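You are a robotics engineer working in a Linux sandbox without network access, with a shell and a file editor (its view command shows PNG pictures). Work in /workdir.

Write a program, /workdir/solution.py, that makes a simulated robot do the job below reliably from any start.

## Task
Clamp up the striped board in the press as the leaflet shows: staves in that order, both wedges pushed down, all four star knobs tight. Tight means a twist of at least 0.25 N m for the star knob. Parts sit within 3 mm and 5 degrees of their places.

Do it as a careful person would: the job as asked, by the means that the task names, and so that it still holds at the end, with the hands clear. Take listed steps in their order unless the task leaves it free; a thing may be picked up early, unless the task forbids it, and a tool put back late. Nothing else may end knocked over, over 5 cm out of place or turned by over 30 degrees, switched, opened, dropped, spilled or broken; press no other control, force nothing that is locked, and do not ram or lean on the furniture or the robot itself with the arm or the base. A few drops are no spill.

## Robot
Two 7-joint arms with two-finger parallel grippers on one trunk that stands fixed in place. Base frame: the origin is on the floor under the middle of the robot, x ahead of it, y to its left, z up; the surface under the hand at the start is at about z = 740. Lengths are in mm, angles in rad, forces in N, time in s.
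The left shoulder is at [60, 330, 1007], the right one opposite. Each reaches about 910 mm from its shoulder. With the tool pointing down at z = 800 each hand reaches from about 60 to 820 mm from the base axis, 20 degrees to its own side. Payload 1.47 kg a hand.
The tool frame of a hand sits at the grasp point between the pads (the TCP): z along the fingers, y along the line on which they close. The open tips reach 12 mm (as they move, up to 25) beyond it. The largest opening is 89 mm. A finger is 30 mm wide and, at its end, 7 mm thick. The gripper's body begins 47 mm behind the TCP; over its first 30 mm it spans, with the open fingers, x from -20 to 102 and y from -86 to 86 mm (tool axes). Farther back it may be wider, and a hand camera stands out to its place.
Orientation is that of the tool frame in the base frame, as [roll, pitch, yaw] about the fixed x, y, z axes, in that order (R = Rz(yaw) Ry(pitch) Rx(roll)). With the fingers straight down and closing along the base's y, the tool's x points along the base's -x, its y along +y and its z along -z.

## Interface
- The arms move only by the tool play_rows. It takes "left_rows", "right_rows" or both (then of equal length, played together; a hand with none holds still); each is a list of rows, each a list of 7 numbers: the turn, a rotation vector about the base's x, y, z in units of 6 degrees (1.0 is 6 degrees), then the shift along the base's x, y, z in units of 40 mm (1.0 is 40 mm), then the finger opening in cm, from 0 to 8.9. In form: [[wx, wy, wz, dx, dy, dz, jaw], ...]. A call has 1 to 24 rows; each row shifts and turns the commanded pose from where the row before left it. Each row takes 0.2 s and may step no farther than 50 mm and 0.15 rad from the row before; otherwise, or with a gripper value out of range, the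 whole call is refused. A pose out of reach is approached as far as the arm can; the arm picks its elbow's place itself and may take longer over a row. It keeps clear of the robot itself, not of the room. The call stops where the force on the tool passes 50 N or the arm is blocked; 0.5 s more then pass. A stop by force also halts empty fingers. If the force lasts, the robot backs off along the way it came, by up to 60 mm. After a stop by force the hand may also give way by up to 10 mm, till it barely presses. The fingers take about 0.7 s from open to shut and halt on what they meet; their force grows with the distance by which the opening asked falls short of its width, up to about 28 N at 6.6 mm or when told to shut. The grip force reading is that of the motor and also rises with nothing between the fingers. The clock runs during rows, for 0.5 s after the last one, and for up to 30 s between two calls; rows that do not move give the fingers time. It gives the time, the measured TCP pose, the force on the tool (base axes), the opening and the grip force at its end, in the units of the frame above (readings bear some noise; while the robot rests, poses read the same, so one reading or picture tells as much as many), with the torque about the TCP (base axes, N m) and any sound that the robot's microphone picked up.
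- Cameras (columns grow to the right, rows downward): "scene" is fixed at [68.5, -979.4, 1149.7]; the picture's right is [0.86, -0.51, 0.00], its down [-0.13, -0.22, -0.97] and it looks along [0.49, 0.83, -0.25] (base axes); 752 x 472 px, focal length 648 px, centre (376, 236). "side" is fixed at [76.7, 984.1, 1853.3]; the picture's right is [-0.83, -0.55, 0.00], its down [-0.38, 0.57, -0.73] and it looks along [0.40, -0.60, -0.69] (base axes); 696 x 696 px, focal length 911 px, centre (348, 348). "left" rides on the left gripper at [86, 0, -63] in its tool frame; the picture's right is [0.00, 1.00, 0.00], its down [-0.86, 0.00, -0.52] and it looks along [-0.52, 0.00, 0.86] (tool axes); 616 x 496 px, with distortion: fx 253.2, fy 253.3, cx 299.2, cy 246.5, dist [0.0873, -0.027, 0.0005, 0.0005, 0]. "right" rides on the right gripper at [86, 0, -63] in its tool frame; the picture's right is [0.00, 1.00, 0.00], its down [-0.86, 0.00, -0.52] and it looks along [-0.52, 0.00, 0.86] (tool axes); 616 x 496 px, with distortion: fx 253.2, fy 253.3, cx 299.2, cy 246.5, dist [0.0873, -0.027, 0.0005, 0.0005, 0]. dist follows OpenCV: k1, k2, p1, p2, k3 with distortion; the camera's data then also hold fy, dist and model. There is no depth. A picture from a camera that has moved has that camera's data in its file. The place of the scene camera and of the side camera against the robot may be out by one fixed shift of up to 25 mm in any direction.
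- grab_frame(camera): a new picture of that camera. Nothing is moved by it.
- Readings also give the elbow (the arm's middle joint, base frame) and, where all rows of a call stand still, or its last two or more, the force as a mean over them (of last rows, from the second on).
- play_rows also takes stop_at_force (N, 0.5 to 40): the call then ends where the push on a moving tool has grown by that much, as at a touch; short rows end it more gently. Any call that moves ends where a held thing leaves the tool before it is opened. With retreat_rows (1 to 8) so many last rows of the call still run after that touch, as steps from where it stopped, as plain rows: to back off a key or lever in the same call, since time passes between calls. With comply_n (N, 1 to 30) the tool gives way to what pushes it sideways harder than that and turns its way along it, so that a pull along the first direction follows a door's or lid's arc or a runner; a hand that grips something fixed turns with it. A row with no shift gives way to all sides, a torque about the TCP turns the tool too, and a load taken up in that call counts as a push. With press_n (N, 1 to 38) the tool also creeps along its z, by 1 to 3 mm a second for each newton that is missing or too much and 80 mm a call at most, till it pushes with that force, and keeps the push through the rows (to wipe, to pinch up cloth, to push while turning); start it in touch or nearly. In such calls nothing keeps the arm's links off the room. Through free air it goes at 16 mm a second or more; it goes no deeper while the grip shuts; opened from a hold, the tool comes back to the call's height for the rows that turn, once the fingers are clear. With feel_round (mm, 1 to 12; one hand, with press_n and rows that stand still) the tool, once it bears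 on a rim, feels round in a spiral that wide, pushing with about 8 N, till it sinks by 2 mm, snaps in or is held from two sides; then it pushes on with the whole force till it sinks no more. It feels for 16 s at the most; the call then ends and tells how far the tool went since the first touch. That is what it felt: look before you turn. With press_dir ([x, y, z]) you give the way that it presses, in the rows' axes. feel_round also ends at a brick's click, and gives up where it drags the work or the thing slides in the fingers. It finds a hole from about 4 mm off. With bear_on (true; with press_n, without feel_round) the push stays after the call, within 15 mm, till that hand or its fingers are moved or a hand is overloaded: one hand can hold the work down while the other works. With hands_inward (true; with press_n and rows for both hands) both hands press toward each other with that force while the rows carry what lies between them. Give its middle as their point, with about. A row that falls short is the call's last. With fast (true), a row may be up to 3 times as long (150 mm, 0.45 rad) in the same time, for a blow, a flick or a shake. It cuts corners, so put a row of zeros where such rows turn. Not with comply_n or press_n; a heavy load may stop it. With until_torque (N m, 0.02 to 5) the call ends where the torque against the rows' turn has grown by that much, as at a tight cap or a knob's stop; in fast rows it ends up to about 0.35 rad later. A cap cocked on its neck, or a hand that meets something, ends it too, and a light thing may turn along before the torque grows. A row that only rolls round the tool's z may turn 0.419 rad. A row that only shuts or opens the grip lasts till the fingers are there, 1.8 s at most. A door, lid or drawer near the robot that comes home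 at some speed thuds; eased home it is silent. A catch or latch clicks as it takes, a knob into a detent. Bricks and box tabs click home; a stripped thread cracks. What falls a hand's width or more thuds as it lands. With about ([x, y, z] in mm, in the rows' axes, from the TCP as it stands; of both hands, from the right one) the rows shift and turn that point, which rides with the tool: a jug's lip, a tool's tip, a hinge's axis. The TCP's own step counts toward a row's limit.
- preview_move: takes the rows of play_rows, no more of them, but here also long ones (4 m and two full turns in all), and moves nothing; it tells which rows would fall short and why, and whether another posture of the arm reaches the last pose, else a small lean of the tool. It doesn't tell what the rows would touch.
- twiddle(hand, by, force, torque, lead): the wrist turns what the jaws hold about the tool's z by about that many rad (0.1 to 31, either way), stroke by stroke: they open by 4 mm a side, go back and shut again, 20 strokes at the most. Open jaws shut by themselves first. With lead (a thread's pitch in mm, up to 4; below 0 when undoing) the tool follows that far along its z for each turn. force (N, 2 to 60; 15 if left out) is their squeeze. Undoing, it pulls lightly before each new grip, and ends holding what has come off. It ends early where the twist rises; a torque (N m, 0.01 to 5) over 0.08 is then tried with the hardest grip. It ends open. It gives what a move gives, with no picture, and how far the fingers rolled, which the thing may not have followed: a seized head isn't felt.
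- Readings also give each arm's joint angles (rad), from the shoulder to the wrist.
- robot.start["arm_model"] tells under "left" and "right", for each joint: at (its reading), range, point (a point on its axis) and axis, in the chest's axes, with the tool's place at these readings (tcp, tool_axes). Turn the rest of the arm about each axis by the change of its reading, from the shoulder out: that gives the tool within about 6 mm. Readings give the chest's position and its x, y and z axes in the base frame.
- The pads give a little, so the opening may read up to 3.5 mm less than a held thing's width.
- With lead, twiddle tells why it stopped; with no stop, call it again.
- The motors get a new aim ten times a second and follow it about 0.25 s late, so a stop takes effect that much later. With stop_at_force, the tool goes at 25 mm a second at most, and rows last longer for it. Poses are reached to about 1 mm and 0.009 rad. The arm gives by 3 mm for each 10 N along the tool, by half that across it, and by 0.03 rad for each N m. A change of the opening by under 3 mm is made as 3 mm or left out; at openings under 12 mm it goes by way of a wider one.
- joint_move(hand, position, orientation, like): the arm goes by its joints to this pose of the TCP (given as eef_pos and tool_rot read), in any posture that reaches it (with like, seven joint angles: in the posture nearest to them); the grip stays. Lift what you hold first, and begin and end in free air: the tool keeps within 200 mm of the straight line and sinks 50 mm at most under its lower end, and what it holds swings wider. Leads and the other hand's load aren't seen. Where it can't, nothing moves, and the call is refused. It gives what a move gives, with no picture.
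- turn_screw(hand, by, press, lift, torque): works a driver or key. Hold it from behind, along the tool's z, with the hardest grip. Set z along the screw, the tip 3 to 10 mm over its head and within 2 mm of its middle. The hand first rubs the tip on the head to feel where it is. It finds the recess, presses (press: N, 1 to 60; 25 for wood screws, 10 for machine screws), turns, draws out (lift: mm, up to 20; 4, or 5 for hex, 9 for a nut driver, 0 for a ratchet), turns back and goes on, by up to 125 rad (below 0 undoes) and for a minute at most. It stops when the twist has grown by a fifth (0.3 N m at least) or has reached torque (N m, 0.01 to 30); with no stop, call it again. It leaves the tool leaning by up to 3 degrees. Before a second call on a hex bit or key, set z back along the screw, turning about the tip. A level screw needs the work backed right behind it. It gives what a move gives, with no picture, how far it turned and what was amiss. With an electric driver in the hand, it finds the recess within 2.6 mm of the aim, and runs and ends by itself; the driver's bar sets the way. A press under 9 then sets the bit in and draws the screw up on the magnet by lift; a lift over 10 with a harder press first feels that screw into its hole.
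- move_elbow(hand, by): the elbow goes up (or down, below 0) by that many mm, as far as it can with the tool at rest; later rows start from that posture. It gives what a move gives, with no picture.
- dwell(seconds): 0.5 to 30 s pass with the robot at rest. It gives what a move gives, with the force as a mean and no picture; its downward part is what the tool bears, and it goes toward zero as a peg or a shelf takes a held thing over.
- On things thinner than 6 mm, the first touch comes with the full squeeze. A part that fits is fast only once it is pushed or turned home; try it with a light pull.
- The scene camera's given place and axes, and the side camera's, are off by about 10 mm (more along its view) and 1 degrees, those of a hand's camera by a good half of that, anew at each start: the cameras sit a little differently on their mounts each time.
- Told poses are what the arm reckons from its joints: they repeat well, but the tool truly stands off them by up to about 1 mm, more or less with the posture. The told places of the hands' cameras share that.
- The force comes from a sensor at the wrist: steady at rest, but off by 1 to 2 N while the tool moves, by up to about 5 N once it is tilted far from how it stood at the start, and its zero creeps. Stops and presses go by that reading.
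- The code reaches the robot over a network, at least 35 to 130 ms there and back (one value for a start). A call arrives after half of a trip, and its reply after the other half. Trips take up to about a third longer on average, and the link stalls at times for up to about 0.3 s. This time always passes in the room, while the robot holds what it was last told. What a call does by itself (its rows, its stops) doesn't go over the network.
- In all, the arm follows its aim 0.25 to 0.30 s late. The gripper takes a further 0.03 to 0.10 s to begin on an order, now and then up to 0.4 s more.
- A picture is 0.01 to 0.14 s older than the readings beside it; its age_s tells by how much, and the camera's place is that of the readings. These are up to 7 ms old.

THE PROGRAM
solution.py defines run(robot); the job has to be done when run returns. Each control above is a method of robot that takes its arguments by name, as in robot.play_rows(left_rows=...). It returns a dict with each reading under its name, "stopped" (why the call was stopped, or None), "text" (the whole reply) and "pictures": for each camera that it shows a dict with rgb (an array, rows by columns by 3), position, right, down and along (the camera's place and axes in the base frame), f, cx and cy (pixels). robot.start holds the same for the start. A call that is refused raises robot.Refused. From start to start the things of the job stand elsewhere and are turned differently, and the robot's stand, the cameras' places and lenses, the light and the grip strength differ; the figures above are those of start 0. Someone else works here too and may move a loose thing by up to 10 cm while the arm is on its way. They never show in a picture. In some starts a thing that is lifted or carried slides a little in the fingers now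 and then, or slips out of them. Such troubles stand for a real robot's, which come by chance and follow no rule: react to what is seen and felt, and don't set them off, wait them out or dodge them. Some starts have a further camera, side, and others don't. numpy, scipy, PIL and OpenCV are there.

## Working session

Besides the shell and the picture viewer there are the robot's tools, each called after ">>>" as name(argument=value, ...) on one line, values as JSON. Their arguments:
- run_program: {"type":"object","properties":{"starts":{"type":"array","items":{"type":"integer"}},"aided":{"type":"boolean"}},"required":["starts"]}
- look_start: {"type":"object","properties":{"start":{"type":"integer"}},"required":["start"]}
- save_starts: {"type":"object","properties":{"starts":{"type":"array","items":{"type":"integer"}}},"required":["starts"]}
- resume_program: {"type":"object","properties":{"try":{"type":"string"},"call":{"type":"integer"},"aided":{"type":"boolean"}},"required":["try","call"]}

Start 0 reads:
time_s: 0.0
left_eef_pos: [342.3, 614.4, 1048.2]
left_tool_rot: [-3.142, -0.001, 3.14]
left_contact_force: [0.0, 0.0, 0.0]
left_wrist_torque: [0.0, 0.0, 0.0]
left_finger_gap: 88.8
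left_finger_force: 0.0
left_joint angles: [-0.661, -0.269, -0.112, 2.084, -0.031, 1.325, 2.379]
left_elbow: [35.1, 318.0, 1302.9]
right_eef_pos: [451.0, -667.1, 1016.0]
right_tool_rot: [-3.14, 0.0, -3.141]
right_contact_force: [0.0, 0.0, 0.0]
right_wrist_torque: [0.0, 0.0, 0.0]
right_finger_gap: 88.8
right_finger_force: 0.1
right_joint angles: [-0.398, 0.136, -0.335, 1.744, 0.045, 1.267, 2.396]
right_elbow: [135.0, -379.9, 1291.0]
chest position: [-0.1, 0.0, 1007.0]
chest axes: [[1.0, -0.0002, 0.0], [0.0002, 1.0, 0.0], [0.0, 0.0, 1.0]]
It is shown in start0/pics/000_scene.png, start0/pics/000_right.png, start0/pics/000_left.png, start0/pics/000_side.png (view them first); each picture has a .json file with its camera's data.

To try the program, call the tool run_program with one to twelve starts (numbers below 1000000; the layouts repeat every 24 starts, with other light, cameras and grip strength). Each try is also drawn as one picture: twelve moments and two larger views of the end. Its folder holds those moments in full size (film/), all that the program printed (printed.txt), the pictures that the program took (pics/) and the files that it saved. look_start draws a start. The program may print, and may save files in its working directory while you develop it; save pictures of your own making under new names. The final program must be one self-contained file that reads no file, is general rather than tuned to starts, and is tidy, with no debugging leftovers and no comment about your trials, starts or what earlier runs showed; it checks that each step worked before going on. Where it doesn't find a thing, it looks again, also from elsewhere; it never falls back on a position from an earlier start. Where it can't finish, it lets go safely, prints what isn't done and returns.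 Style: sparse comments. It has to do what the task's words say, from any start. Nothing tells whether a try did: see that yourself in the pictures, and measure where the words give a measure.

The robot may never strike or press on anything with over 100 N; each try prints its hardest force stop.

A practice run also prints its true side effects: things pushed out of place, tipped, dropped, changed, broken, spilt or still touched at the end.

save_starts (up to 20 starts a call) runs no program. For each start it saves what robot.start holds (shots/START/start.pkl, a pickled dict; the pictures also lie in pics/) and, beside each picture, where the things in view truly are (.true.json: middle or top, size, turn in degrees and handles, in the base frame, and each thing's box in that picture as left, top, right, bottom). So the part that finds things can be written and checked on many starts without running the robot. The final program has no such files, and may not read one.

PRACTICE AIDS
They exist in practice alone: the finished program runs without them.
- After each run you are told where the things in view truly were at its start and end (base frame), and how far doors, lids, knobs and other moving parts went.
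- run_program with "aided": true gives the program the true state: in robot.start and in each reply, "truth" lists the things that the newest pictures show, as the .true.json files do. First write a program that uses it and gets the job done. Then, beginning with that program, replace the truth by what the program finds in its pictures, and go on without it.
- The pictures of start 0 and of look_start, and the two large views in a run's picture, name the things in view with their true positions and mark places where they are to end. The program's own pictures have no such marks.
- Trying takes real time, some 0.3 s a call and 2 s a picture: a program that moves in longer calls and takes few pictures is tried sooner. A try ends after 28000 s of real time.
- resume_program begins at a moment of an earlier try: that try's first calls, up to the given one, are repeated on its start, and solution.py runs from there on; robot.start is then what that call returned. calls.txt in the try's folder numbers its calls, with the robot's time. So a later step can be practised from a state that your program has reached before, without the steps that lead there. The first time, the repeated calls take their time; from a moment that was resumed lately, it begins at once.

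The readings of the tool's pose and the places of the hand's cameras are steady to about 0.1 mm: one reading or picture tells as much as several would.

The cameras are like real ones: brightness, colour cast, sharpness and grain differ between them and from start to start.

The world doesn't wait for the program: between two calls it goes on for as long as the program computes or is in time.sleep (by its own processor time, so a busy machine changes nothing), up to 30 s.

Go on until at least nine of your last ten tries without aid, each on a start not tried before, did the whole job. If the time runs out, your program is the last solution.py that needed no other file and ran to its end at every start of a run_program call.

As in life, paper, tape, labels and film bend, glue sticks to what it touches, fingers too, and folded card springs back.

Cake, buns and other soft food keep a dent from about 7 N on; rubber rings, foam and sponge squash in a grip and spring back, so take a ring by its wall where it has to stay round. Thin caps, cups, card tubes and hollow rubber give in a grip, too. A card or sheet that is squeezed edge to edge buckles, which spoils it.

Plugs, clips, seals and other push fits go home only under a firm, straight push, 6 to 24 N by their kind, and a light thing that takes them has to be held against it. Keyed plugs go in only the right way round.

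```bash
cd /workdir; ls -laR . | head -50; cat start0/pics/*.json; nproc; free -g; python3 -V; pip list 2>/dev/null
```

```text
.:
total 16
drwxr-xr-x  4 agent agent 4096 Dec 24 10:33 .
drwxr-xr-x 22 root  root  4096 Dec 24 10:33 ..
drwxr-xr-x  2 agent agent 4096 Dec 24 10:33 pics
drwxr-xr-x  3 agent agent 4096 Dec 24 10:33 start0

./pics:
total 8
drwxr-xr-x 2 agent agent 4096 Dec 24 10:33 .
drwxr-xr-x 4 agent agent 4096 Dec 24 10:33 ..

./start0:
total 12
drwxr-xr-x 3 agent agent 4096 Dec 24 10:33 .
drwxr-xr-x 4 agent agent 4096 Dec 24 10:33 ..
drwxr-xr-x 2 agent agent 4096 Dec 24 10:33 pics

./start0/pics:
total 2108
drwxr-xr-x 2 agent agent   4096 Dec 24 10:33 .
drwxr-xr-x 3 agent agent   4096 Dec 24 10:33 ..
-rw-r--r-- 1 agent agent    271 Jan  1  1970 000_left.json
-rw-r--r-- 1 agent agent 445032 Jan  1  1970 000_left.png
-rw-r--r-- 1 agent agent    273 Jan  1  1970 000_right.json
-rw-r--r-- 1 agent agent 418956 Jan  1  1970 000_right.png
-rw-r--r-- 1 agent agent    195 Jan  1  1970 000_scene.json
-rw-r--r-- 1 agent agent 593798 Jan  1  1970 000_scene.png
-rw-r--r-- 1 agent agent    195 Jan  1  1970 000_side.json
-rw-r--r-- 1 agent agent 671247 Jan  1  1970 000_side.png
{"position": [255.5, 615.0, 1111.6], "right": [-0.0006, 1.0, -0.0003], "down": [0.8556, 0.0007, 0.5177], "along": [0.5177, 0.0001, -0.8556], "f": 253.2, "cx": 299.2, "cy": 246.5, "fy": 253.3, "dist": [0.0873, -0.027, 0.0005, 0.0005, 0], "model": "radial", "age_s": 0.041}{"position": [365.5, -666.9, 1078.6], "right": [-0.0022, 1.0, -0.0031], "down": [0.8559, 0.0036, 0.5171], "along": [0.5171, -0.0015, -0.8559], "f": 253.2, "cx": 299.2, "cy": 246.5, "fy": 253.3, "dist": [0.0873, -0.027, 0.0005, 0.0005, 0], "model": "radial", "age_s": 0.042}{"position": [68.5, -979.4, 1149.7], "right": [0.8611, -0.5085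, 0.0], "down": [-0.1272, -0.2154, -0.9682], "along": [0.4923, 0.8337, -0.2502], "f": 648.4, "cx": 376.0, "cy": 236.0, "age_s": 0.03}{"position": [76.7, 984.1, 1853.3], "right": [-0.8324, -0.5542, 0.0], "down": [-0.3814, 0.5729, -0.7254], "along": [0.402, -0.6038, -0.6883], "f": 911.2, "cx": 348.0, "cy": 348.0, "age_s": 0.038}2
               total        used        free      shared  buff/cache   available
Mem:               3           0           3           0           0           3
Swap:              0           0           0
Python 3.13.15
```

View /workdir/start0/pics/000_scene.png

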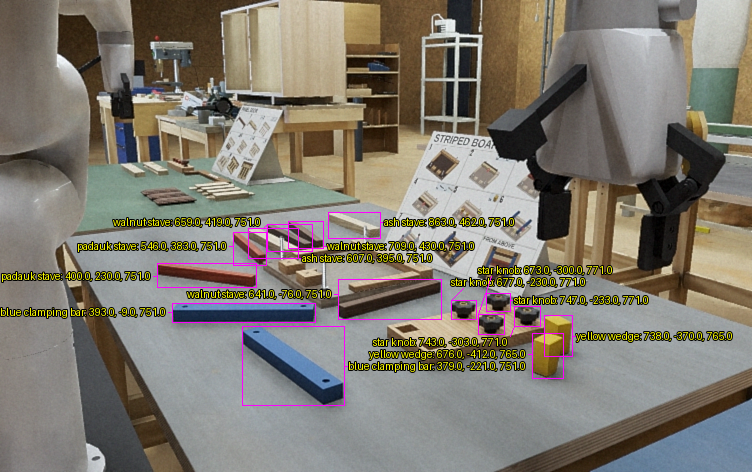

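View /workdir/start0/pics/000_right.png

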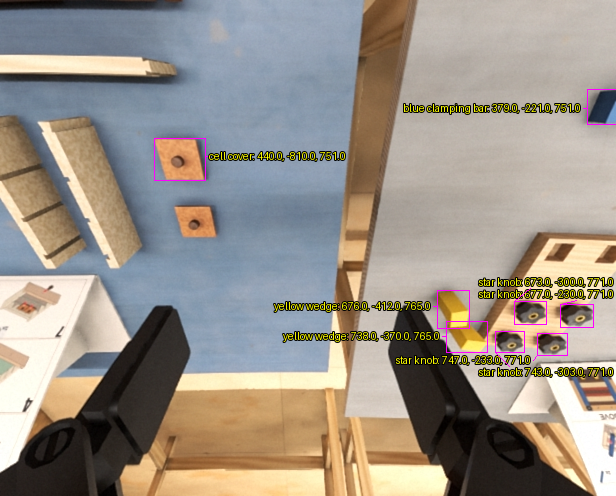

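View /workdir/start0/pics/000_left.png

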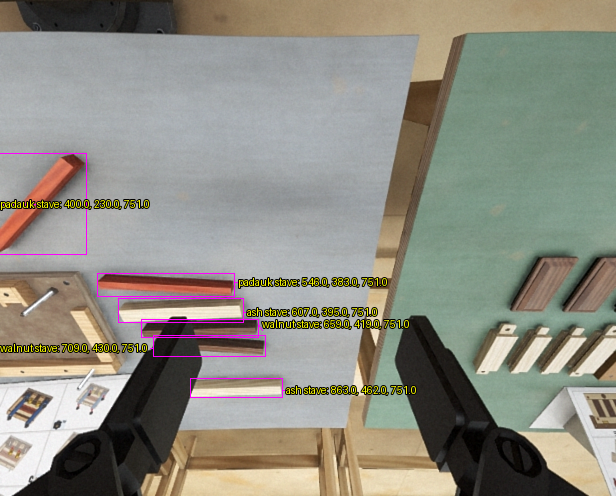

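View /workdir/start0/pics/000_side.png

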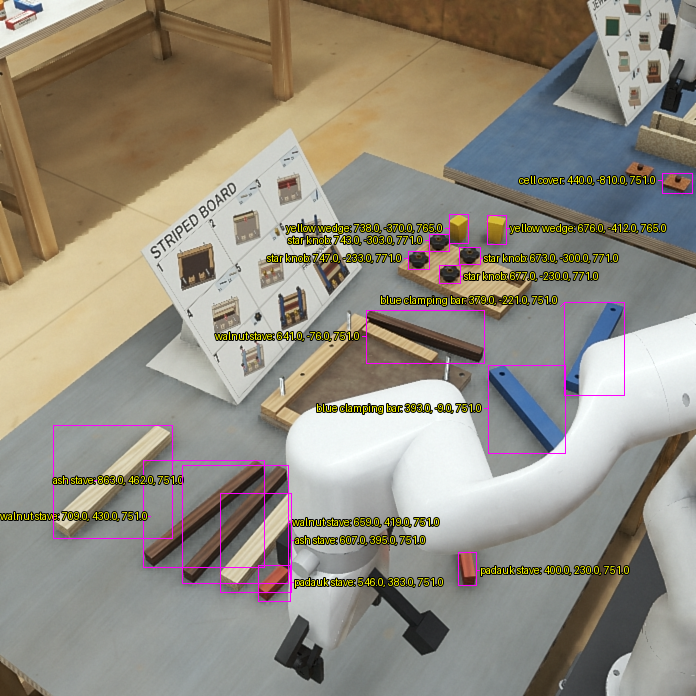

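>>> save_starts(starts=[0,1,2,3,4,5,6,7,8,9,10,11])

```text
shots/0: start.pkl, pics/000_scene.true.json, pics/000_right.true.json, pics/000_left.true.json, pics/000_side.true.json
shots/1: start.pkl, pics/000_scene.true.json, pics/000_right.true.json, pics/000_left.true.json, pics/000_side.true.json
shots/2: start.pkl, pics/000_scene.true.json, pics/000_right.true.json, pics/000_left.true.json, pics/000_side.true.json
shots/3: start.pkl, pics/000_scene.true.json, pics/000_right.true.json, pics/000_left.true.json, pics/000_side.true.json
shots/4: start.pkl, pics/000_scene.true.json, pics/000_right.true.json, pics/000_left.true.json, pics/000_side.true.json
shots/5: start.pkl, pics/000_scene.true.json, pics/000_right.true.json, pics/000_left.true.json, pics/000_side.true.json
shots/6: start.pkl, pics/000_scene.true.json, pics/000_right.true.json, pics/000_left.true.json, pics/000_side.true.json
shots/7: start.pkl, pics/000_scene.true.json, pics/000_right.true.json, pics/000_left.true.json, pics/000_side.true.json
shots/8: start.pkl, pics/000_scene.true.json, pics/000_right.true.json, pics/000_left.true.json, pics/000_side.true.json
shots/9: start.pkl, pics/000_scene.true.json, pics/000_right.true.json, pics/000_left.true.json, pics/000_side.true.json
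shots/10: start.pkl, pics/000_scene.true.json, pics/000_right.true.json, pics/000_left.true.json, pics/000_side.true.json
shots/11: start.pkl, pics/000_scene.true.json, pics/000_right.true.json, pics/000_left.true.json, pics/000_side.true.json
```

```bash
cd /workdir; python3 -c "
import numpy, scipy, PIL, cv2
print(numpy.__version__, scipy.__version__, PIL.__version__, cv2.__version__)"; python3 -m pip list 2>/dev/null; which gcc g++
```

```text
2.3.5 1.16.1 12.3.0 4.12.0which: no gcc in (/usr/local/sbin:/usr/local/bin:/usr/sbin:/usr/bin:/sbin:/bin)
which: no g++ in (/usr/local/sbin:/usr/local/bin:/usr/sbin:/usr/bin:/sbin:/bin)
```

```bash
cd /workdir; ls -R shots/0; cat shots/0/pics/000_scene.true.json; echo; cat shots/0/pics/000_side.true.json; python3 -c "
import pickle
s=pickle.load(open('shots/0/start.pkl','rb'))
for k,v in s.items():
    if k=='pictures':
        for c,p in v.items(): print(c,{a:(b if a!='rgb' else b.shape) for a,b in p.items()})
    else: print(k,v)
"
```

```text
shots/0:
pics
start.pkl

shots/0/pics:
000_left.json
000_left.png
000_left.true.json
000_right.json
000_right.png
000_right.true.json
000_scene.json
000_scene.png
000_scene.true.json
000_side.json
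000_side.png
000_side.true.json
{"time_s": 0.0, "things": [{"name": "walnut stave", "centre": [709.0, 430.0, 751.0], "size": [220.0, 18.0, 22.0], "yaw": -97.0, "tilt": 0, "foot_top_z": [740.0, 762.0], "box": [288, 221, 323, 248]}, {"name": "ash stave", "centre": [863.0, 462.0, 751.0], "size": [220.0, 30.0, 22.0], "yaw": 91.0, "tilt": 0, "foot_top_z": [740.0, 762.0], "box": [328, 212, 380, 238]}, {"name": "padauk stave", "centre": [546.0, 383.0, 751.0], "size": [220.0, 16.0, 22.0], "yaw": -95.0, "tilt": 0, "foot_top_z": [740.0, 762.0], "box": [233, 232, 266, 265]}, {"name": "walnut stave", "centre": [659.0, 419.0, 751.0], "size": [220.0, 18.0, 22.0], "yaw": -89.0, "tilt": 0, "foot_top_z": [740.0, 762.0], "box": [267, 224, 312, 251]}, {"name": "padauk stave", "centre": [400.0, 230.0, 751.0], "size": [220.0, 16.0, 22.0], "yaw": 128.0, "tilt": 0, "foot_top_z": [740.0, 762.0], "box": [157, 263, 256, 287]}, {"name": "ash stave", "centre": [607.0, 395.0, 751.0], "size": [220.0, 30.0, 22.0], "yaw": 92.0, "tilt": 0, "foot_top_z": [740.0, 762.0], "box": [248, 228, 298, 258]}, {"name": "walnut stave", "centre": [641.0, -76.0, 751.0], "size": [220.0, 18.0, 22.0], "yaw": 7.0, "tilt": 0, "foot_top_z": [740.0, 762.0], "box": [338, 279, 441, 319]}, {"name": "yellow wedge", "centre": [738.0, -370.0, 765.0], "size": [24.0, 32.0, 50.0], "yaw": 172.0, "tilt": 0, "foot_top_z": [740.0, 790.0], "box": [544, 315, 572, 356]}, {"name": "blue clamping bar", "centre": [393.0, -9.0, 751.0], "size": [30.0, 230.0, 22.0], "yaw": 59.0, "tilt": 0, "foot_top_z": [740.0, 762.0], "box": [172, 303, 315, 322]}, {"name": "yellow wedge", "centre": [676.0, -412.0, 765.0], "size": [24.0, 32.0, 50.0], "yaw": 103.0, "tilt": 0, "foot_top_z": [740.0, 790.0], "box": [532, 333, 563, 378]}, {"name": "blue clamping bar",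 "centre": [379.0, -221.0, 751.0], "size": [30.0, 230.0, 22.0], "yaw": 5.0, "tilt": 0, "foot_top_z": [740.0, 762.0], "box": [242, 326, 344, 405]}, {"name": "star knob", "centre": [677.0, -230.0, 771.0], "size": [38.0, 38.0, 22.0], "yaw": -93.0, "tilt": 0, "foot_top_z": [760.0, 782.0], "box": [451, 300, 476, 319]}, {"name": "star knob", "centre": [673.0, -300.0, 771.0], "size": [38.0, 38.0, 22.0], "yaw": -93.0, "tilt": 0, "foot_top_z": [760.0, 782.0], "box": [478, 314, 504, 334]}, {"name": "star knob", "centre": [747.0, -233.0, 771.0], "size": [38.0, 38.0, 22.0], "yaw": -93.0, "tilt": 0, "foot_top_z": [760.0, 782.0], "box": [486, 293, 510, 311]}, {"name": "star knob", "centre": [743.0, -303.0, 771.0], "size": [38.0, 38.0, 22.0], "yaw": -93.0, "tilt": 0, "foot_top_z": [760.0, 782.0], "box": [514, 306, 540, 326]}, {"name": "cell cover", "centre": [440.0, -810.0, 751.0], "size": [48.0, 48.0, 23.0], "yaw": -90.0, "tilt": 0, "foot_top_z": [740.0, 763.0]}]}
{"time_s": 0.0, "things": [{"name": "walnut stave", "centre": [709.0, 430.0, 751.0], "size": [220.0, 18.0, 22.0], "yaw": -97.0, "tilt": 0, "foot_top_z": [740.0, 762.0], "box": [143, 460, 264, 567]}, {"name": "ash stave", "centre": [863.0, 462.0, 751.0], "size": [220.0, 30.0, 22.0], "yaw": 91.0, "tilt": 0, "foot_top_z": [740.0, 762.0], "box": [53, 425, 172, 538]}, {"name": "padauk stave", "centre": [546.0, 383.0, 751.0], "size": [220.0, 16.0, 22.0], "yaw": -95.0, "tilt": 0, "foot_top_z": [740.0, 762.0], "box": [258, 565, 290, 601]}, {"name": "walnut stave", "centre": [659.0, 419.0, 751.0], "size": [220.0, 18.0, 22.0], "yaw": -89.0, "tilt": 0, "foot_top_z": [740.0, 762.0], "box": [182, 465, 288, 583]}, {"name": "padauk stave", "centre": [400.0, 230.0, 751.0], "size": [220.0, 16.0, 22.0], "yaw": 128.0, "tilt": 0, "foot_top_z":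 [740.0, 762.0], "box": [458, 552, 476, 585]}, {"name": "ash stave", "centre": [607.0, 395.0, 751.0], "size": [220.0, 30.0, 22.0], "yaw": 92.0, "tilt": 0, "foot_top_z": [740.0, 762.0], "box": [220, 493, 291, 592]}, {"name": "walnut stave", "centre": [641.0, -76.0, 751.0], "size": [220.0, 18.0, 22.0], "yaw": 7.0, "tilt": 0, "foot_top_z": [740.0, 762.0], "box": [366, 310, 484, 363]}, {"name": "yellow wedge", "centre": [738.0, -370.0, 765.0], "size": [24.0, 32.0, 50.0], "yaw": 172.0, "tilt": 0, "foot_top_z": [740.0, 790.0], "box": [449, 214, 468, 243]}, {"name": "blue clamping bar", "centre": [393.0, -9.0, 751.0], "size": [30.0, 230.0, 22.0], "yaw": 59.0, "tilt": 0, "foot_top_z": [740.0, 762.0], "box": [488, 365, 565, 453]}, {"name": "yellow wedge", "centre": [676.0, -412.0, 765.0], "size": [24.0, 32.0, 50.0], "yaw": 103.0, "tilt": 0, "foot_top_z": [740.0, 790.0], "box": [487, 215, 506, 244]}, {"name": "blue clamping bar", "centre": [379.0, -221.0, 751.0], "size": [30.0, 230.0, 22.0], "yaw": 5.0, "tilt": 0, "foot_top_z": [740.0, 762.0], "box": [564, 302, 624, 395]}, {"name": "star knob", "centre": [677.0, -230.0, 771.0], "size": [38.0, 38.0, 22.0], "yaw": -93.0, "tilt": 0, "foot_top_z": [760.0, 782.0], "box": [439, 265, 460, 283]}, {"name": "star knob", "centre": [673.0, -300.0, 771.0], "size": [38.0, 38.0, 22.0], "yaw": -93.0, "tilt": 0, "foot_top_z": [760.0, 782.0], "box": [459, 247, 480, 264]}, {"name": "star knob", "centre": [747.0, -233.0, 771.0], "size": [38.0, 38.0, 22.0], "yaw": -93.0, "tilt": 0, "foot_top_z": [760.0, 782.0], "box": [408, 251, 429, 269]}, {"name": "star knob", "centre": [743.0, -303.0, 771.0], "size": [38.0, 38.0, 22.0], "yaw": -93.0, "tilt": 0, "foot_top_z": [760.0, 782.0], "box": [429, 234, 449, 251]}, {"name": "cell cover", "centre": [440.0, -810.0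, 751.0], "size": [48.0, 48.0, 23.0], "yaw": -90.0, "tilt": 0, "foot_top_z": [740.0, 763.0], "box": [662, 173, 692, 193]}]}stopped None
text time_s: 0.0
left_eef_pos: [342.3, 614.4, 1048.2]
left_tool_rot: [-3.142, -0.001, 3.14]
left_contact_force: [0.0, 0.0, 0.0]
left_wrist_torque: [0.0, 0.0, 0.0]
left_finger_gap: 88.8
left_finger_force: 0.0
left_joint angles: [-0.661, -0.269, -0.112, 2.084, -0.031, 1.325, 2.379]
left_elbow: [35.1, 318.0, 1302.9]
right_eef_pos: [451.0, -667.1, 1016.0]
right_tool_rot: [-3.14, 0.0, -3.141]
right_contact_force: [0.0, 0.0, 0.0]
right_wrist_torque: [0.0, 0.0, 0.0]
right_finger_gap: 88.8
right_finger_force: 0.1
right_joint angles: [-0.398, 0.136, -0.335, 1.744, 0.045, 1.267, 2.396]
right_elbow: [135.0, -379.9, 1291.0]
chest position: [-0.1, 0.0, 1007.0]
chest axes: [[1.0, -0.0002, 0.0], [0.0002, 1.0, 0.0], [0.0, 0.0, 1.0]]
time_s 0.0
left_eef_pos [342.3, 614.4, 1048.2]
left_tool_rot [-3.142, -0.001, 3.14]
left_contact_force [0.0, 0.0, 0.0]
left_wrist_torque [0.0, 0.0, 0.0]
left_finger_gap 88.8
left_finger_force 0.0
left_joint angles [-0.661, -0.269, -0.112, 2.084, -0.031, 1.325, 2.379]
left_elbow [35.1, 318.0, 1302.9]
right_eef_pos [451.0, -667.1, 1016.0]
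right_tool_rot [-3.14, 0.0, -3.141]
right_contact_force [0.0, 0.0, 0.0]
right_wrist_torque [0.0, 0.0, 0.0]
right_finger_gap 88.8
right_finger_force 0.1
right_joint angles [-0.398, 0.136, -0.335, 1.744, 0.045, 1.267, 2.396]
right_elbow [135.0, -379.9, 1291.0]
chest position [-0.1, 0.0, 1007.0]
chest axes [[1.0, -0.0002, 0.0], [0.0002, 1.0, 0.0], [0.0, 0.0, 1.0]]
scene {'position': array([  68.5, -979.4, 1149.7]), 'right': array([ 0.8611, -0.5085,  0.    ]), 'down': array([-0.1272, -0.2154, -0.9682]), 'along': array([ 0.4923,  0.8337, -0.2502]), 'f': 648.4, 'cx': 376.0, 'cy': 236.0, 'age_s': 0.03, 'rgb': (472, 752, 3)}
right {'position': array([ 365.5, -666.9, 1078.6]), 'right': array([-0.0022,  1.    , -0.0031]), 'down': array([0.8559, 0.0036, 0.5171]), 'along': array([ 0.5171, -0.0015, -0.8559]), 'f': 253.2, 'cx': 299.2, 'cy': 246.5, 'fy': 253.3, 'dist': array([ 0.0873, -0.027 ,  0.0005,  0.0005,  0.    ]), 'model': 'radial', 'age_s': 0.042, 'rgb': (496, 616, 3)}
left {'position': array([ 255.5,  615. , 1111.6]), 'right': array([-6.e-04,  1.e+00, -3.e-04]), 'down': array([8.556e-01, 7.000e-04, 5.177e-01]), 'along': array([ 5.177e-01,  1.000e-04, -8.556e-01]), 'f': 253.2, 'cx': 299.2, 'cy': 246.5, 'fy': 253.3, 'dist': array([ 0.0873, -0.027 ,  0.0005,  0.0005,  0.    ]), 'model': 'radial', 'age_s': 0.041, 'rgb': (496, 616, 3)}
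side {'position': array([  76.7,  984.1, 1853.3]), 'right': array([-0.8324, -0.5542,  0.    ]), 'down': array([-0.3814,  0.5729, -0.7254]), 'along': array([ 0.402 , -0.6038, -0.6883]), 'f': 911.2, 'cx': 348.0, 'cy': 348.0, 'age_s': 0.038, 'rgb': (696, 696, 3)}
arm_model {'left': {'at': [-0.66165, -0.26878, -0.11205, 2.08427, -0.03072, 1.32418, 2.37853], 'range': [[-3.05433, 3.05433], [-2.02458, 2.05949], [-3.05433, 3.05433], [-0.05236, 3.15905], [-3.05433, 3.05433], [-1.65806, 3.10669], [-3.05433, 3.05433]], 'point': [[60.0, 330.0, 0.0], [60.0, 330.0, 0.0], [-1.4, 282.2, 282.5], [34.7, 317.7, 296.3], [287.0, 561.9, 288.0], [287.0, 561.9, 288.0], [341.9, 614.4, 191.0]], 'axis': [[0.0, 0.0, -1.0], [-0.6144, 0.789, 0.0], [0.2095, 0.1631, -0.9641], [-0.6957, 0.7178, -0.0297], [-0.7014, -0.6698, 0.2438], [-0.6906, 0.7233, 0.0002], [-0.0001, -0.0004, 1.0]], 'slides': [False, False, False, False, False, False, False], 'tcp': [342.0, 614.5, 41.2], 'tool_axes': [[-1.0, 0.0008, -0.0001], [0.0008, 1.0, 0.0003], [0.0001, 0.0004, -1.0]]}, 'right': {'at': [-0.39759, 0.13683, -0.3358, 1.74393, 0.04468, 1.26763, 2.39686], 'range': [[-3.05433, 3.05433], [-2.02458, 2.05949], [-3.05433, 3.05433], [-0.05236, 3.15905], [-3.05433, 3.05433], [-1.65806, 3.10669], [-3.05433, 3.05433]], 'point': [[60.0, -330.0, 0.0], [60.0, -330.0, 0.0], [96.9, -345.5, 290.3], [135.4, -380.4, 283.5], [395.4, -614.9, 255.5], [395.4, -614.9, 255.5], [451.2, -666.6, 158.6]], 'axis': [[0.0, 0.0, 1.0], [0.3871, 0.922, 0.0], [0.1258, -0.0528, 0.9907], [0.6665, 0.7442, -0.0449], [0.7022, -0.6468, -0.2975], [0.677, 0.736, -0.0023], [-0.0008, -0.0024, -1.0]], 'slides': [False, False, False, False, False, False, False], 'tcp': [451.1, -666.9, 8.8], 'tool_axes': [[-1.0, -0.001, 0.0008], [-0.001, 1.0, -0.0024], [-0.0008, -0.0024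, -1.0]]}}
```

>>> save_starts(starts=[12,13,14,15,16,17,18,19,20,21,22,23])

```text
shots/12: start.pkl, pics/000_scene.true.json, pics/000_right.true.json, pics/000_left.true.json, pics/000_side.true.json
shots/13: start.pkl, pics/000_scene.true.json, pics/000_right.true.json, pics/000_left.true.json, pics/000_side.true.json
shots/14: start.pkl, pics/000_scene.true.json, pics/000_right.true.json, pics/000_left.true.json, pics/000_side.true.json
shots/15: start.pkl, pics/000_scene.true.json, pics/000_right.true.json, pics/000_left.true.json, pics/000_side.true.json
shots/16: start.pkl, pics/000_scene.true.json, pics/000_right.true.json, pics/000_left.true.json, pics/000_side.true.json
shots/17: start.pkl, pics/000_scene.true.json, pics/000_right.true.json, pics/000_left.true.json, pics/000_side.true.json
shots/18: start.pkl, pics/000_scene.true.json, pics/000_right.true.json, pics/000_left.true.json, pics/000_side.true.json
shots/19: start.pkl, pics/000_scene.true.json, pics/000_right.true.json, pics/000_left.true.json, pics/000_side.true.json
shots/20: start.pkl, pics/000_scene.true.json, pics/000_right.true.json, pics/000_left.true.json, pics/000_side.true.json
shots/21: start.pkl, pics/000_scene.true.json, pics/000_right.true.json, pics/000_left.true.json, pics/000_side.true.json
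shots/22: start.pkl, pics/000_scene.true.json, pics/000_right.true.json, pics/000_left.true.json, pics/000_side.true.json
shots/23: start.pkl, pics/000_scene.true.json, pics/000_right.true.json, pics/000_left.true.json, pics/000_side.true.json
```

```bash
cd /workdir; mkdir -p tmp; cat > tools_a.py <<'E'
import pickle, json, glob, os, numpy as np, cv2
ims=[]
for s in range(24):
    st=pickle.load(open(f'shots/{s}/start.pkl','rb'))
    th={}
    for f in glob.glob(f'shots/{s}/pics/*.true.json'):
        for t in json.load(open(f))['things']:
            th[(t['name'],tuple(t['centre']))]=t
    print(s, list(st['pictures']), st['left_eef_pos'], st['right_eef_pos'], st['chest position'])
    for k in sorted(th):
        t=th[k]
        if any(w in t['name'] for w in ['stave','wedge','bar','knob','press','leaf']):
            print('   ',t['name'],t['centre'],t['size'],t['yaw'],t['tilt'], {a:b for a,b in t.items() if a not in ('name','centre','size','yaw','tilt','box','foot_top_z')})
    ims.append(cv2.cvtColor(st['pictures']['scene']['rgb'],cv2.COLOR_RGB2BGR))
for k in range(4):
    g=np.vstack([np.hstack([cv2.resize(ims[k*6+r*2+c],(752,472)) for c in range(2)]) for r in range(3)])
    cv2.imwrite(f'tmp/scene{k}.png',g)
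E
python3 tools_a.py > tmp/a.txt; head -100 tmp/a.txt; grep -v '^   ' tmp/a.txt
```

```text
0 ['scene', 'right', 'left', 'side'] [342.3, 614.4, 1048.2] [451.0, -667.1, 1016.0] [-0.1, 0.0, 1007.0]
    ash stave [607.0, 395.0, 751.0] [220.0, 30.0, 22.0] 92.0 0 {}
    ash stave [863.0, 462.0, 751.0] [220.0, 30.0, 22.0] 91.0 0 {}
    blue clamping bar [379.0, -221.0, 751.0] [30.0, 230.0, 22.0] 5.0 0 {}
    blue clamping bar [393.0, -9.0, 751.0] [30.0, 230.0, 22.0] 59.0 0 {}
    padauk stave [400.0, 230.0, 751.0] [220.0, 16.0, 22.0] 128.0 0 {}
    padauk stave [546.0, 383.0, 751.0] [220.0, 16.0, 22.0] -95.0 0 {}
    star knob [673.0, -300.0, 771.0] [38.0, 38.0, 22.0] -93.0 0 {}
    star knob [677.0, -230.0, 771.0] [38.0, 38.0, 22.0] -93.0 0 {}
    star knob [743.0, -303.0, 771.0] [38.0, 38.0, 22.0] -93.0 0 {}
    star knob [747.0, -233.0, 771.0] [38.0, 38.0, 22.0] -93.0 0 {}
    walnut stave [641.0, -76.0, 751.0] [220.0, 18.0, 22.0] 7.0 0 {}
    walnut stave [659.0, 419.0, 751.0] [220.0, 18.0, 22.0] -89.0 0 {}
    walnut stave [709.0, 430.0, 751.0] [220.0, 18.0, 22.0] -97.0 0 {}
    yellow wedge [676.0, -412.0, 765.0] [24.0, 32.0, 50.0] 103.0 0 {}
    yellow wedge [738.0, -370.0, 765.0] [24.0, 32.0, 50.0] 172.0 0 {}
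1 ['scene', 'right', 'left', 'side'] [362.3, 148.1, 1085.2] [342.1, -614.3, 1113.6] [0.1, -0.1, 1007.2]
    ash stave [600.0, 416.0, 751.0] [220.0, 30.0, 22.0] -86.0 0 {}
    ash stave [800.0, 278.0, 751.0] [220.0, 30.0, 22.0] -78.0 0 {}
    blue clamping bar [383.0, -24.0, 751.0] [30.0, 230.0, 22.0] 66.0 0 {}
    blue clamping bar [703.0, -159.0, 751.0] [30.0, 230.0, 22.0] 131.0 0 {}
    padauk stave [393.0, 165.0, 751.0] [220.0, 16.0, 22.0] 57.0 0 {}
    padauk stave [551.0, 350.0, 751.0] [220.0, 16.0, 22.0] -90.0 0 {}
    star knob [641.0, -327.0, 771.0] [38.0, 38.0, 22.0] -80.0 0 {}
    star knob [653.0, -396.0, 771.0] [38.0, 38.0, 22.0] -80.0 0 {}
    star knob [710.0, -315.0, 771.0] [38.0, 38.0, 22.0] -80.0 0 {}
    star knob [722.0, -384.0, 771.0] [38.0, 38.0, 22.0] -80.0 0 {}
    walnut stave [439.0, -277.0, 751.0] [220.0, 18.0, 22.0] 77.0 0 {}
    walnut stave [648.0, 358.0, 751.0] [220.0, 18.0, 22.0] -89.0 0 {}
    walnut stave [717.0, 355.0, 751.0] [220.0, 18.0, 22.0] -100.0 0 {}
    yellow wedge [802.0, -434.0, 765.0] [24.0, 32.0, 50.0] -130.0 0 {}
    yellow wedge [914.0, -245.0, 765.0] [24.0, 32.0, 50.0] 151.0 0 {}
2 ['scene', 'right', 'left', 'side'] [375.6, 111.9, 1108.3] [380.0, -264.8, 1107.3] [0.2, 0.0, 1006.7]
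    ash stave [604.0, 350.0, 751.0] [220.0, 30.0, 22.0] -90.0 0 {}
    ash stave [753.0, 361.0, 751.0] [220.0, 30.0, 22.0] -69.0 0 {}
    blue clamping bar [374.0, -35.0, 751.0] [30.0, 230.0, 22.0] 135.0 0 {}
    blue clamping bar [716.0, -176.0, 751.0] [30.0, 230.0, 22.0] -90.0 0 {}
    padauk stave [516.0, 320.0, 751.0] [220.0, 16.0, 22.0] -91.0 0 {}
    padauk stave [557.0, 409.0, 751.0] [220.0, 16.0, 22.0] 94.0 0 {}
    star knob [668.0, -363.0, 771.0] [38.0, 38.0, 22.0] -93.0 0 {}
    star knob [671.0, -293.0, 771.0] [38.0, 38.0, 22.0] -93.0 0 {}
    star knob [738.0, -366.0, 771.0] [38.0, 38.0, 22.0] -93.0 0 {}
    star knob [741.0, -296.0, 771.0] [38.0, 38.0, 22.0] -93.0 0 {}
    walnut stave [333.0, 236.0, 751.0] [220.0, 18.0, 22.0] 100.0 0 {}
    walnut stave [399.0, -179.0, 751.0] [220.0, 18.0, 22.0] -175.0 0 {}
    walnut stave [658.0, 323.0, 751.0] [220.0, 18.0, 22.0] -89.0 0 {}
    yellow wedge [555.0, -179.0, 765.0] [24.0, 32.0, 50.0] -146.0 0 {}
    yellow wedge [665.0, -443.0, 765.0] [24.0, 32.0, 50.0] -152.0 0 {}
3 ['scene', 'right', 'left', 'side'] [339.4, 195.6, 1116.9] [385.9, -562.5, 1096.1] [0.0, -0.0, 1006.9]
    ash stave [562.0, 511.0, 751.0] [220.0, 30.0, 22.0] 99.0 0 {}
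    ash stave [886.0, 529.0, 751.0] [220.0, 30.0, 22.0] 80.0 0 {}
    blue clamping bar [645.0, -89.0, 751.0] [30.0, 230.0, 22.0] -90.0 0 {}
    blue clamping bar [671.0, -35.0, 751.0] [30.0, 230.0, 22.0] -94.0 0 {}
    padauk stave [382.0, 416.0, 751.0] [220.0, 16.0, 22.0] -44.0 0 {}
    padauk stave [493.0, 486.0, 751.0] [220.0, 16.0, 22.0] -89.0 0 {}
    star knob [690.0, -260.0, 771.0] [38.0, 38.0, 22.0] -90.0 0 {}
    star knob [690.0, -190.0, 771.0] [38.0, 38.0, 22.0] -90.0 0 {}
    star knob [760.0, -260.0, 771.0] [38.0, 38.0, 22.0] -90.0 0 {}
    star knob [760.0, -190.0, 771.0] [38.0, 38.0, 22.0] -90.0 0 {}
    walnut stave [376.0, -11.0, 751.0] [220.0, 18.0, 22.0] -89.0 0 {}
    walnut stave [644.0, 415.0, 751.0] [220.0, 18.0, 22.0] 102.0 0 {}
    walnut stave [725.0, 481.0, 751.0] [220.0, 18.0, 22.0] -103.0 0 {}
    yellow wedge [862.0, -166.0, 765.0] [24.0, 32.0, 50.0] 38.0 0 {}
    yellow wedge [868.0, -259.0, 765.0] [24.0, 32.0, 50.0] 7.0 0 {}
4 ['scene', 'right', 'left', 'side'] [433.4, 162.3, 1045.2] [456.6, -660.9, 1095.7] [0.0, 0.1, 1007.1]
    ash stave [361.0, 194.0, 751.0] [220.0, 30.0, 22.0] 115.0 0 {}
    ash stave [780.0, 416.0, 751.0] [220.0, 30.0, 22.0] 104.0 0 {}
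    blue clamping bar [604.0, -31.0, 751.0] [30.0, 230.0, 22.0] -101.0 0 {}
    blue clamping bar [681.0, -103.0, 751.0] [30.0, 230.0, 22.0] -89.0 0 {}
    padauk stave [473.0, 456.0, 751.0] [220.0, 16.0, 22.0] -79.0 0 {}
    padauk stave [597.0, 479.0, 751.0] [220.0, 16.0, 22.0] -91.0 0 {}
    star knob [671.0, -176.0, 771.0] [38.0, 38.0, 22.0] -84.0 0 {}
    star knob [678.0, -246.0, 771.0] [38.0, 38.0, 22.0] -84.0 0 {}
    star knob [741.0, -169.0, 771.0] [38.0, 38.0, 22.0] -84.0 0 {}
    star knob [748.0, -239.0, 771.0] [38.0, 38.0, 22.0] -84.0 0 {}
    walnut stave [389.0, -226.0, 751.0] [220.0, 18.0, 22.0] 96.0 0 {}
    walnut stave [636.0, 452.0, 751.0] [220.0, 18.0, 22.0] -89.0 0 {}
    walnut stave [706.0, 413.0, 751.0] [220.0, 18.0, 22.0] -92.0 0 {}
    yellow wedge [557.0, -348.0, 765.0] [24.0, 32.0, 50.0] 10.0 0 {}
    yellow wedge [842.0, -263.0, 765.0] [24.0, 32.0, 50.0] 44.0 0 {}
5 ['scene', 'right', 'left', 'side'] [440.4, 240.5, 1010.1] [394.8, -550.2, 1061.3] [-0.0, -0.1, 1007.0]
    ash stave [573.0, 438.0, 751.0] [220.0, 30.0, 22.0] -93.0 0 {}
    ash stave [793.0, 372.0, 751.0] [220.0, 30.0, 22.0] 98.0 0 {}
    blue clamping bar [424.0, 117.0, 751.0] [30.0, 230.0, 22.0] -13.0 0 {}
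    blue clamping bar [684.0, -346.0, 751.0] [30.0, 230.0, 22.0] -99.0 0 {}
    padauk stave [373.0, 317.0, 751.0] [220.0, 16.0, 22.0] 11.0 0 {}
    padauk stave [423.0, 523.0, 751.0] [220.0, 16.0, 22.0] 157.0 0 {}
    star knob [743.0, -248.0, 771.0] [38.0, 38.0, 22.0] -99.0 0 {}
    star knob [754.0, -179.0, 771.0] [38.0, 38.0, 22.0] -99.0 0 {}
    star knob [812.0, -259.0, 771.0] [38.0, 38.0, 22.0] -99.0 0 {}
    star knob [823.0, -190.0, 771.0] [38.0, 38.0, 22.0] -99.0 0 {}
    walnut stave [352.0, -154.0, 751.0] [220.0, 18.0, 22.0] 167.0 0 {}
    walnut stave [628.0, 442.0, 751.0] [220.0, 18.0, 22.0] -85.0 0 {}
    walnut stave [707.0, 458.0, 751.0] [220.0, 18.0, 22.0] -83.0 0 {}
    yellow wedge [481.0, -42.0, 765.0] [24.0, 32.0, 50.0] -148.0 0 {}
    yellow wedge [552.0, -122.0, 765.0] [24.0, 32.0, 50.0] -93.0 0 {}
6 ['scene', 'right', 'left', 'side'] [376.4, 109.0, 1098.9] [342.4, -614.0, 1089.0] [-0.0, 0.1, 1007.0]
    ash stave [612.0, 367.0, 751.0] [220.0, 30.0, 22.0] -91.0 0 {}
    ash stave [809.0, 313.0, 751.0] [220.0, 30.0, 22.0] -95.0 0 {}
    blue clamping bar [357.0, 44.0, 751.0] [30.0, 230.0, 22.0] -87.0 0 {}
0 ['scene', 'right', 'left', 'side'] [342.3, 614.4, 1048.2] [451.0, -667.1, 1016.0] [-0.1, 0.0, 1007.0]
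1 ['scene', 'right', 'left', 'side'] [362.3, 148.1, 1085.2] [342.1, -614.3, 1113.6] [0.1, -0.1, 1007.2]
2 ['scene', 'right', 'left', 'side'] [375.6, 111.9, 1108.3] [380.0, -264.8, 1107.3] [0.2, 0.0, 1006.7]
3 ['scene', 'right', 'left', 'side'] [339.4, 195.6, 1116.9] [385.9, -562.5, 1096.1] [0.0, -0.0, 1006.9]
4 ['scene', 'right', 'left', 'side'] [433.4, 162.3, 1045.2] [456.6, -660.9, 1095.7] [0.0, 0.1, 1007.1]
5 ['scene', 'right', 'left', 'side'] [440.4, 240.5, 1010.1] [394.8, -550.2, 1061.3] [-0.0, -0.1, 1007.0]
6 ['scene', 'right', 'left', 'side'] [376.4, 109.0, 1098.9] [342.4, -614.0, 1089.0] [-0.0, 0.1, 1007.0]
7 ['scene', 'right', 'left', 'side'] [349.9, 606.7, 1037.7] [415.6, -204.0, 1034.2] [-0.0, -0.1, 1007.2]
8 ['scene', 'right', 'left', 'side'] [437.6, 152.0, 1024.2] [347.1, -609.1, 1053.4] [-0.0, -0.1, 1007.0]
9 ['scene', 'right', 'left', 'side'] [375.8, 111.3, 1090.7] [498.7, -245.1, 1009.8] [-0.0, 0.1, 1007.0]
10 ['scene', 'right', 'left', 'side'] [364.0, 144.6, 1079.9] [339.4, -616.8, 1111.0] [0.2, 0.0, 1006.9]
11 ['scene', 'right', 'left', 'side'] [435.6, 155.4, 1020.7] [444.8, -674.0, 1012.5] [0.1, 0.0, 1007.1]
12 ['scene', 'right', 'left', 'side'] [435.4, 156.4, 1049.5] [378.2, -267.4, 1112.9] [-0.0, 0.0, 1007.0]
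13 ['scene', 'right', 'left', 'side'] [422.3, 189.1, 1079.3] [340.6, -615.3, 1117.8] [-0.0, 0.2, 1007.1]
14 ['scene', 'right', 'left', 'side'] [438.4, 304.4, 1009.4] [389.6, -557.4, 1097.3] [-0.0, -0.0, 1007.0]
15 ['scene', 'right', 'left', 'side'] [427.5, 177.6, 1015.7] [439.4, -679.8, 987.5] [0.1, 0.2, 1006.9]
16 ['scene', 'right', 'left', 'side'] [438.9, 146.8, 1008.8] [324.2, -630.8, 1069.4] [0.1, 0.0, 1006.8]
17 ['scene', 'right', 'left', 'side'] [417.6, 259.0, 1042.0] [382.6, -82.2, 1078.1] [0.1, -0.0, 1007.0]
18 ['scene', 'right', 'left', 'side'] [360.9, 152.0, 1087.6] [350.6, -605.9, 1115.3] [-0.1, -0.2, 1007.1]
19 ['scene', 'right', 'left', 'side'] [503.7, 323.4, 1021.6] [484.5, -623.9, 1015.7] [0.1, 0.1, 1007.0]
20 ['scene', 'right', 'left', 'side'] [435.1, 157.4, 1042.6] [339.7, -616.7, 1031.3] [-0.1, -0.0, 1006.9]
21 ['scene', 'right', 'left', 'side'] [411.6, 211.8, 1069.2] [482.7, -85.6, 1055.2] [0.0, 0.0, 1007.0]
22 ['scene', 'right', 'left', 'side'] [418.7, 196.7, 1020.0] [462.2, -653.5, 1105.5] [-0.2, 0.0, 1006.9]
23 ['scene', 'right', 'left', 'side'] [471.3, 251.0, 1019.1] [446.7, -120.5, 1037.7] [0.1, 0.3, 1007.1]
```

View /workdir/tmp/scene0.png

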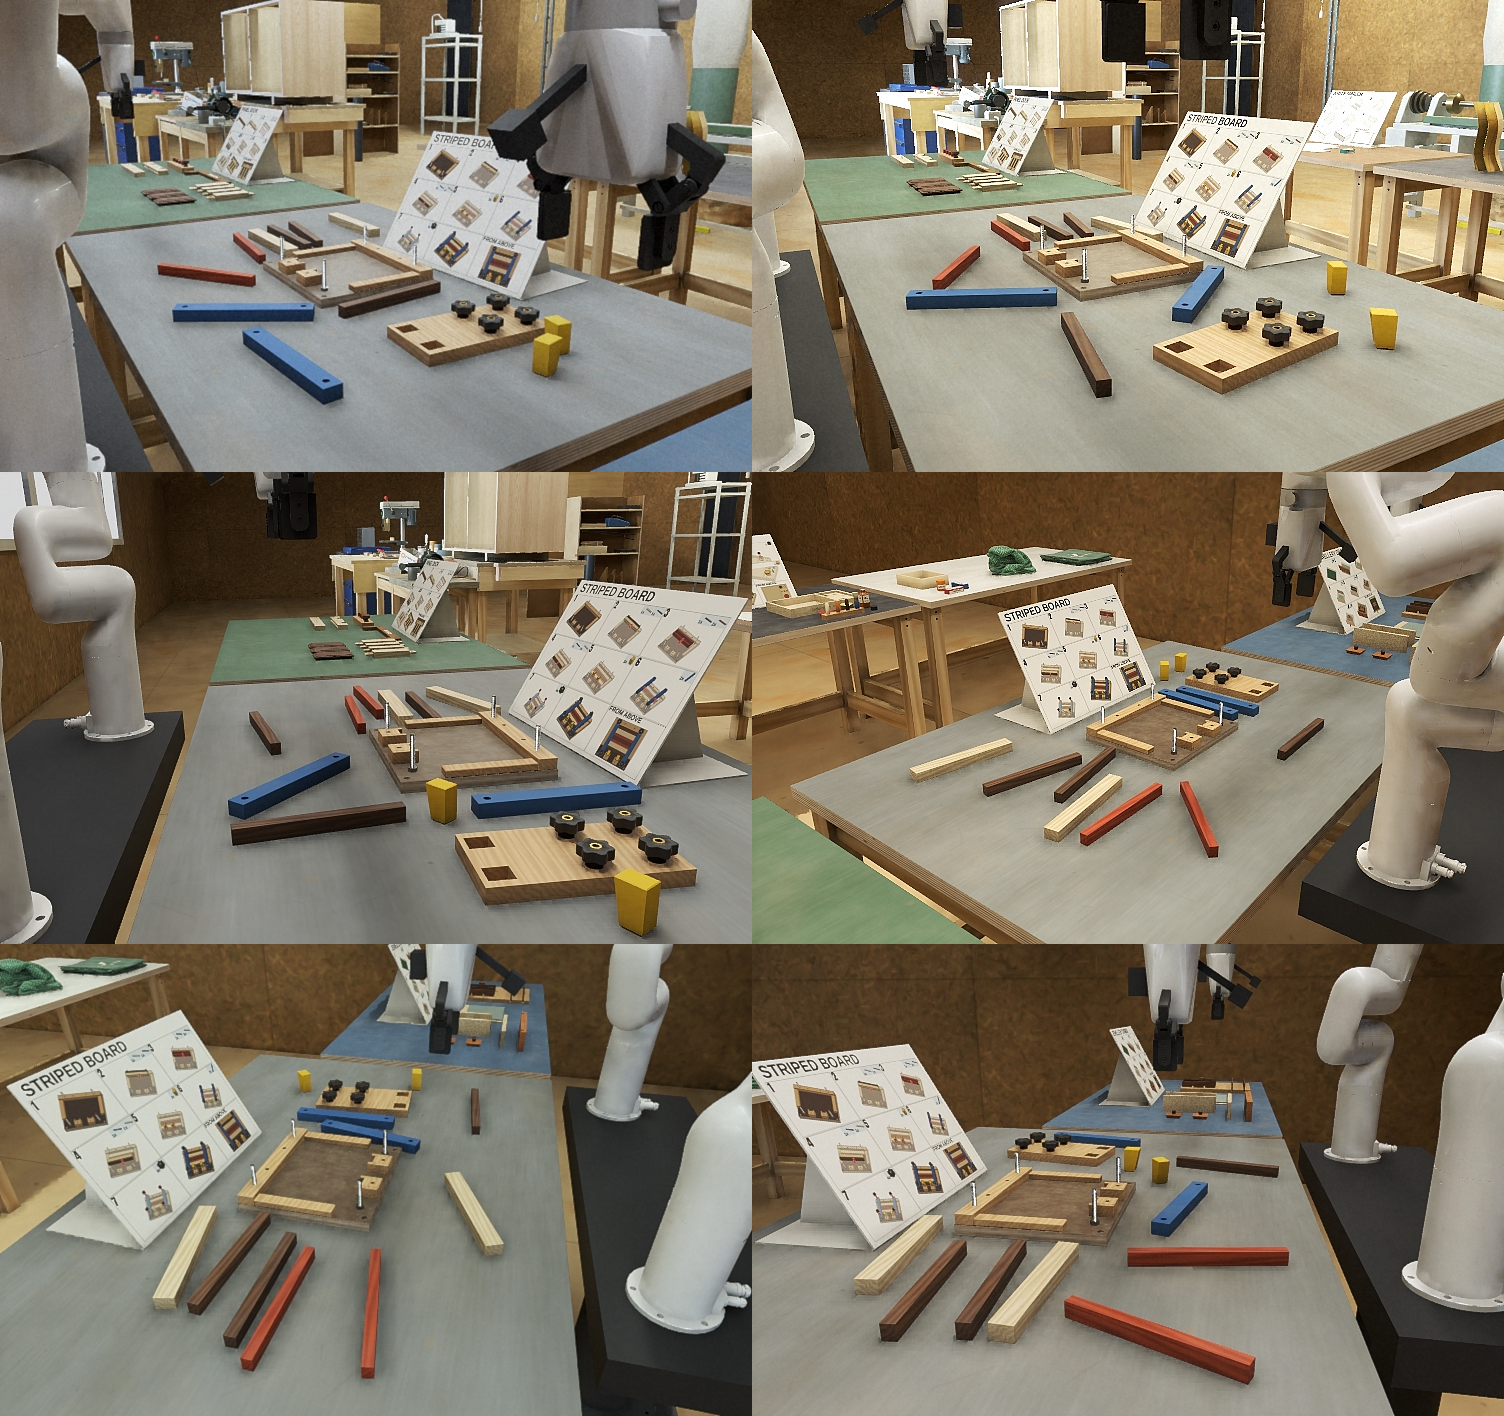

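```bash
cd /workdir; python3 -c "
import cv2,numpy as np
ims=[cv2.imread(f'shots/{s}/pics/000_side.png') for s in (1,2,3,4)]
print([i.shape for i in ims])
ims=[cv2.resize(i,(696,696)) for i in ims]
cv2.imwrite('tmp/side.png',np.vstack([np.hstack(ims[:2]),np.hstack(ims[2:])]))
ims=[cv2.imread(f'shots/{s}/pics/000_left.png') for s in (1,2,17,4)]
print([i.shape for i in ims])
ims=[cv2.resize(i,(616,496)) for i in ims]
cv2.imwrite('tmp/left.png',np.vstack([np.hstack(ims[:2]),np.hstack(ims[2:])]))
"
```

```text
[(696, 696, 3), (696, 696, 3), (696, 696, 3), (696, 696, 3)]
[(496, 616, 3), (496, 616, 3), (496, 616, 3), (496, 616, 3)]
```

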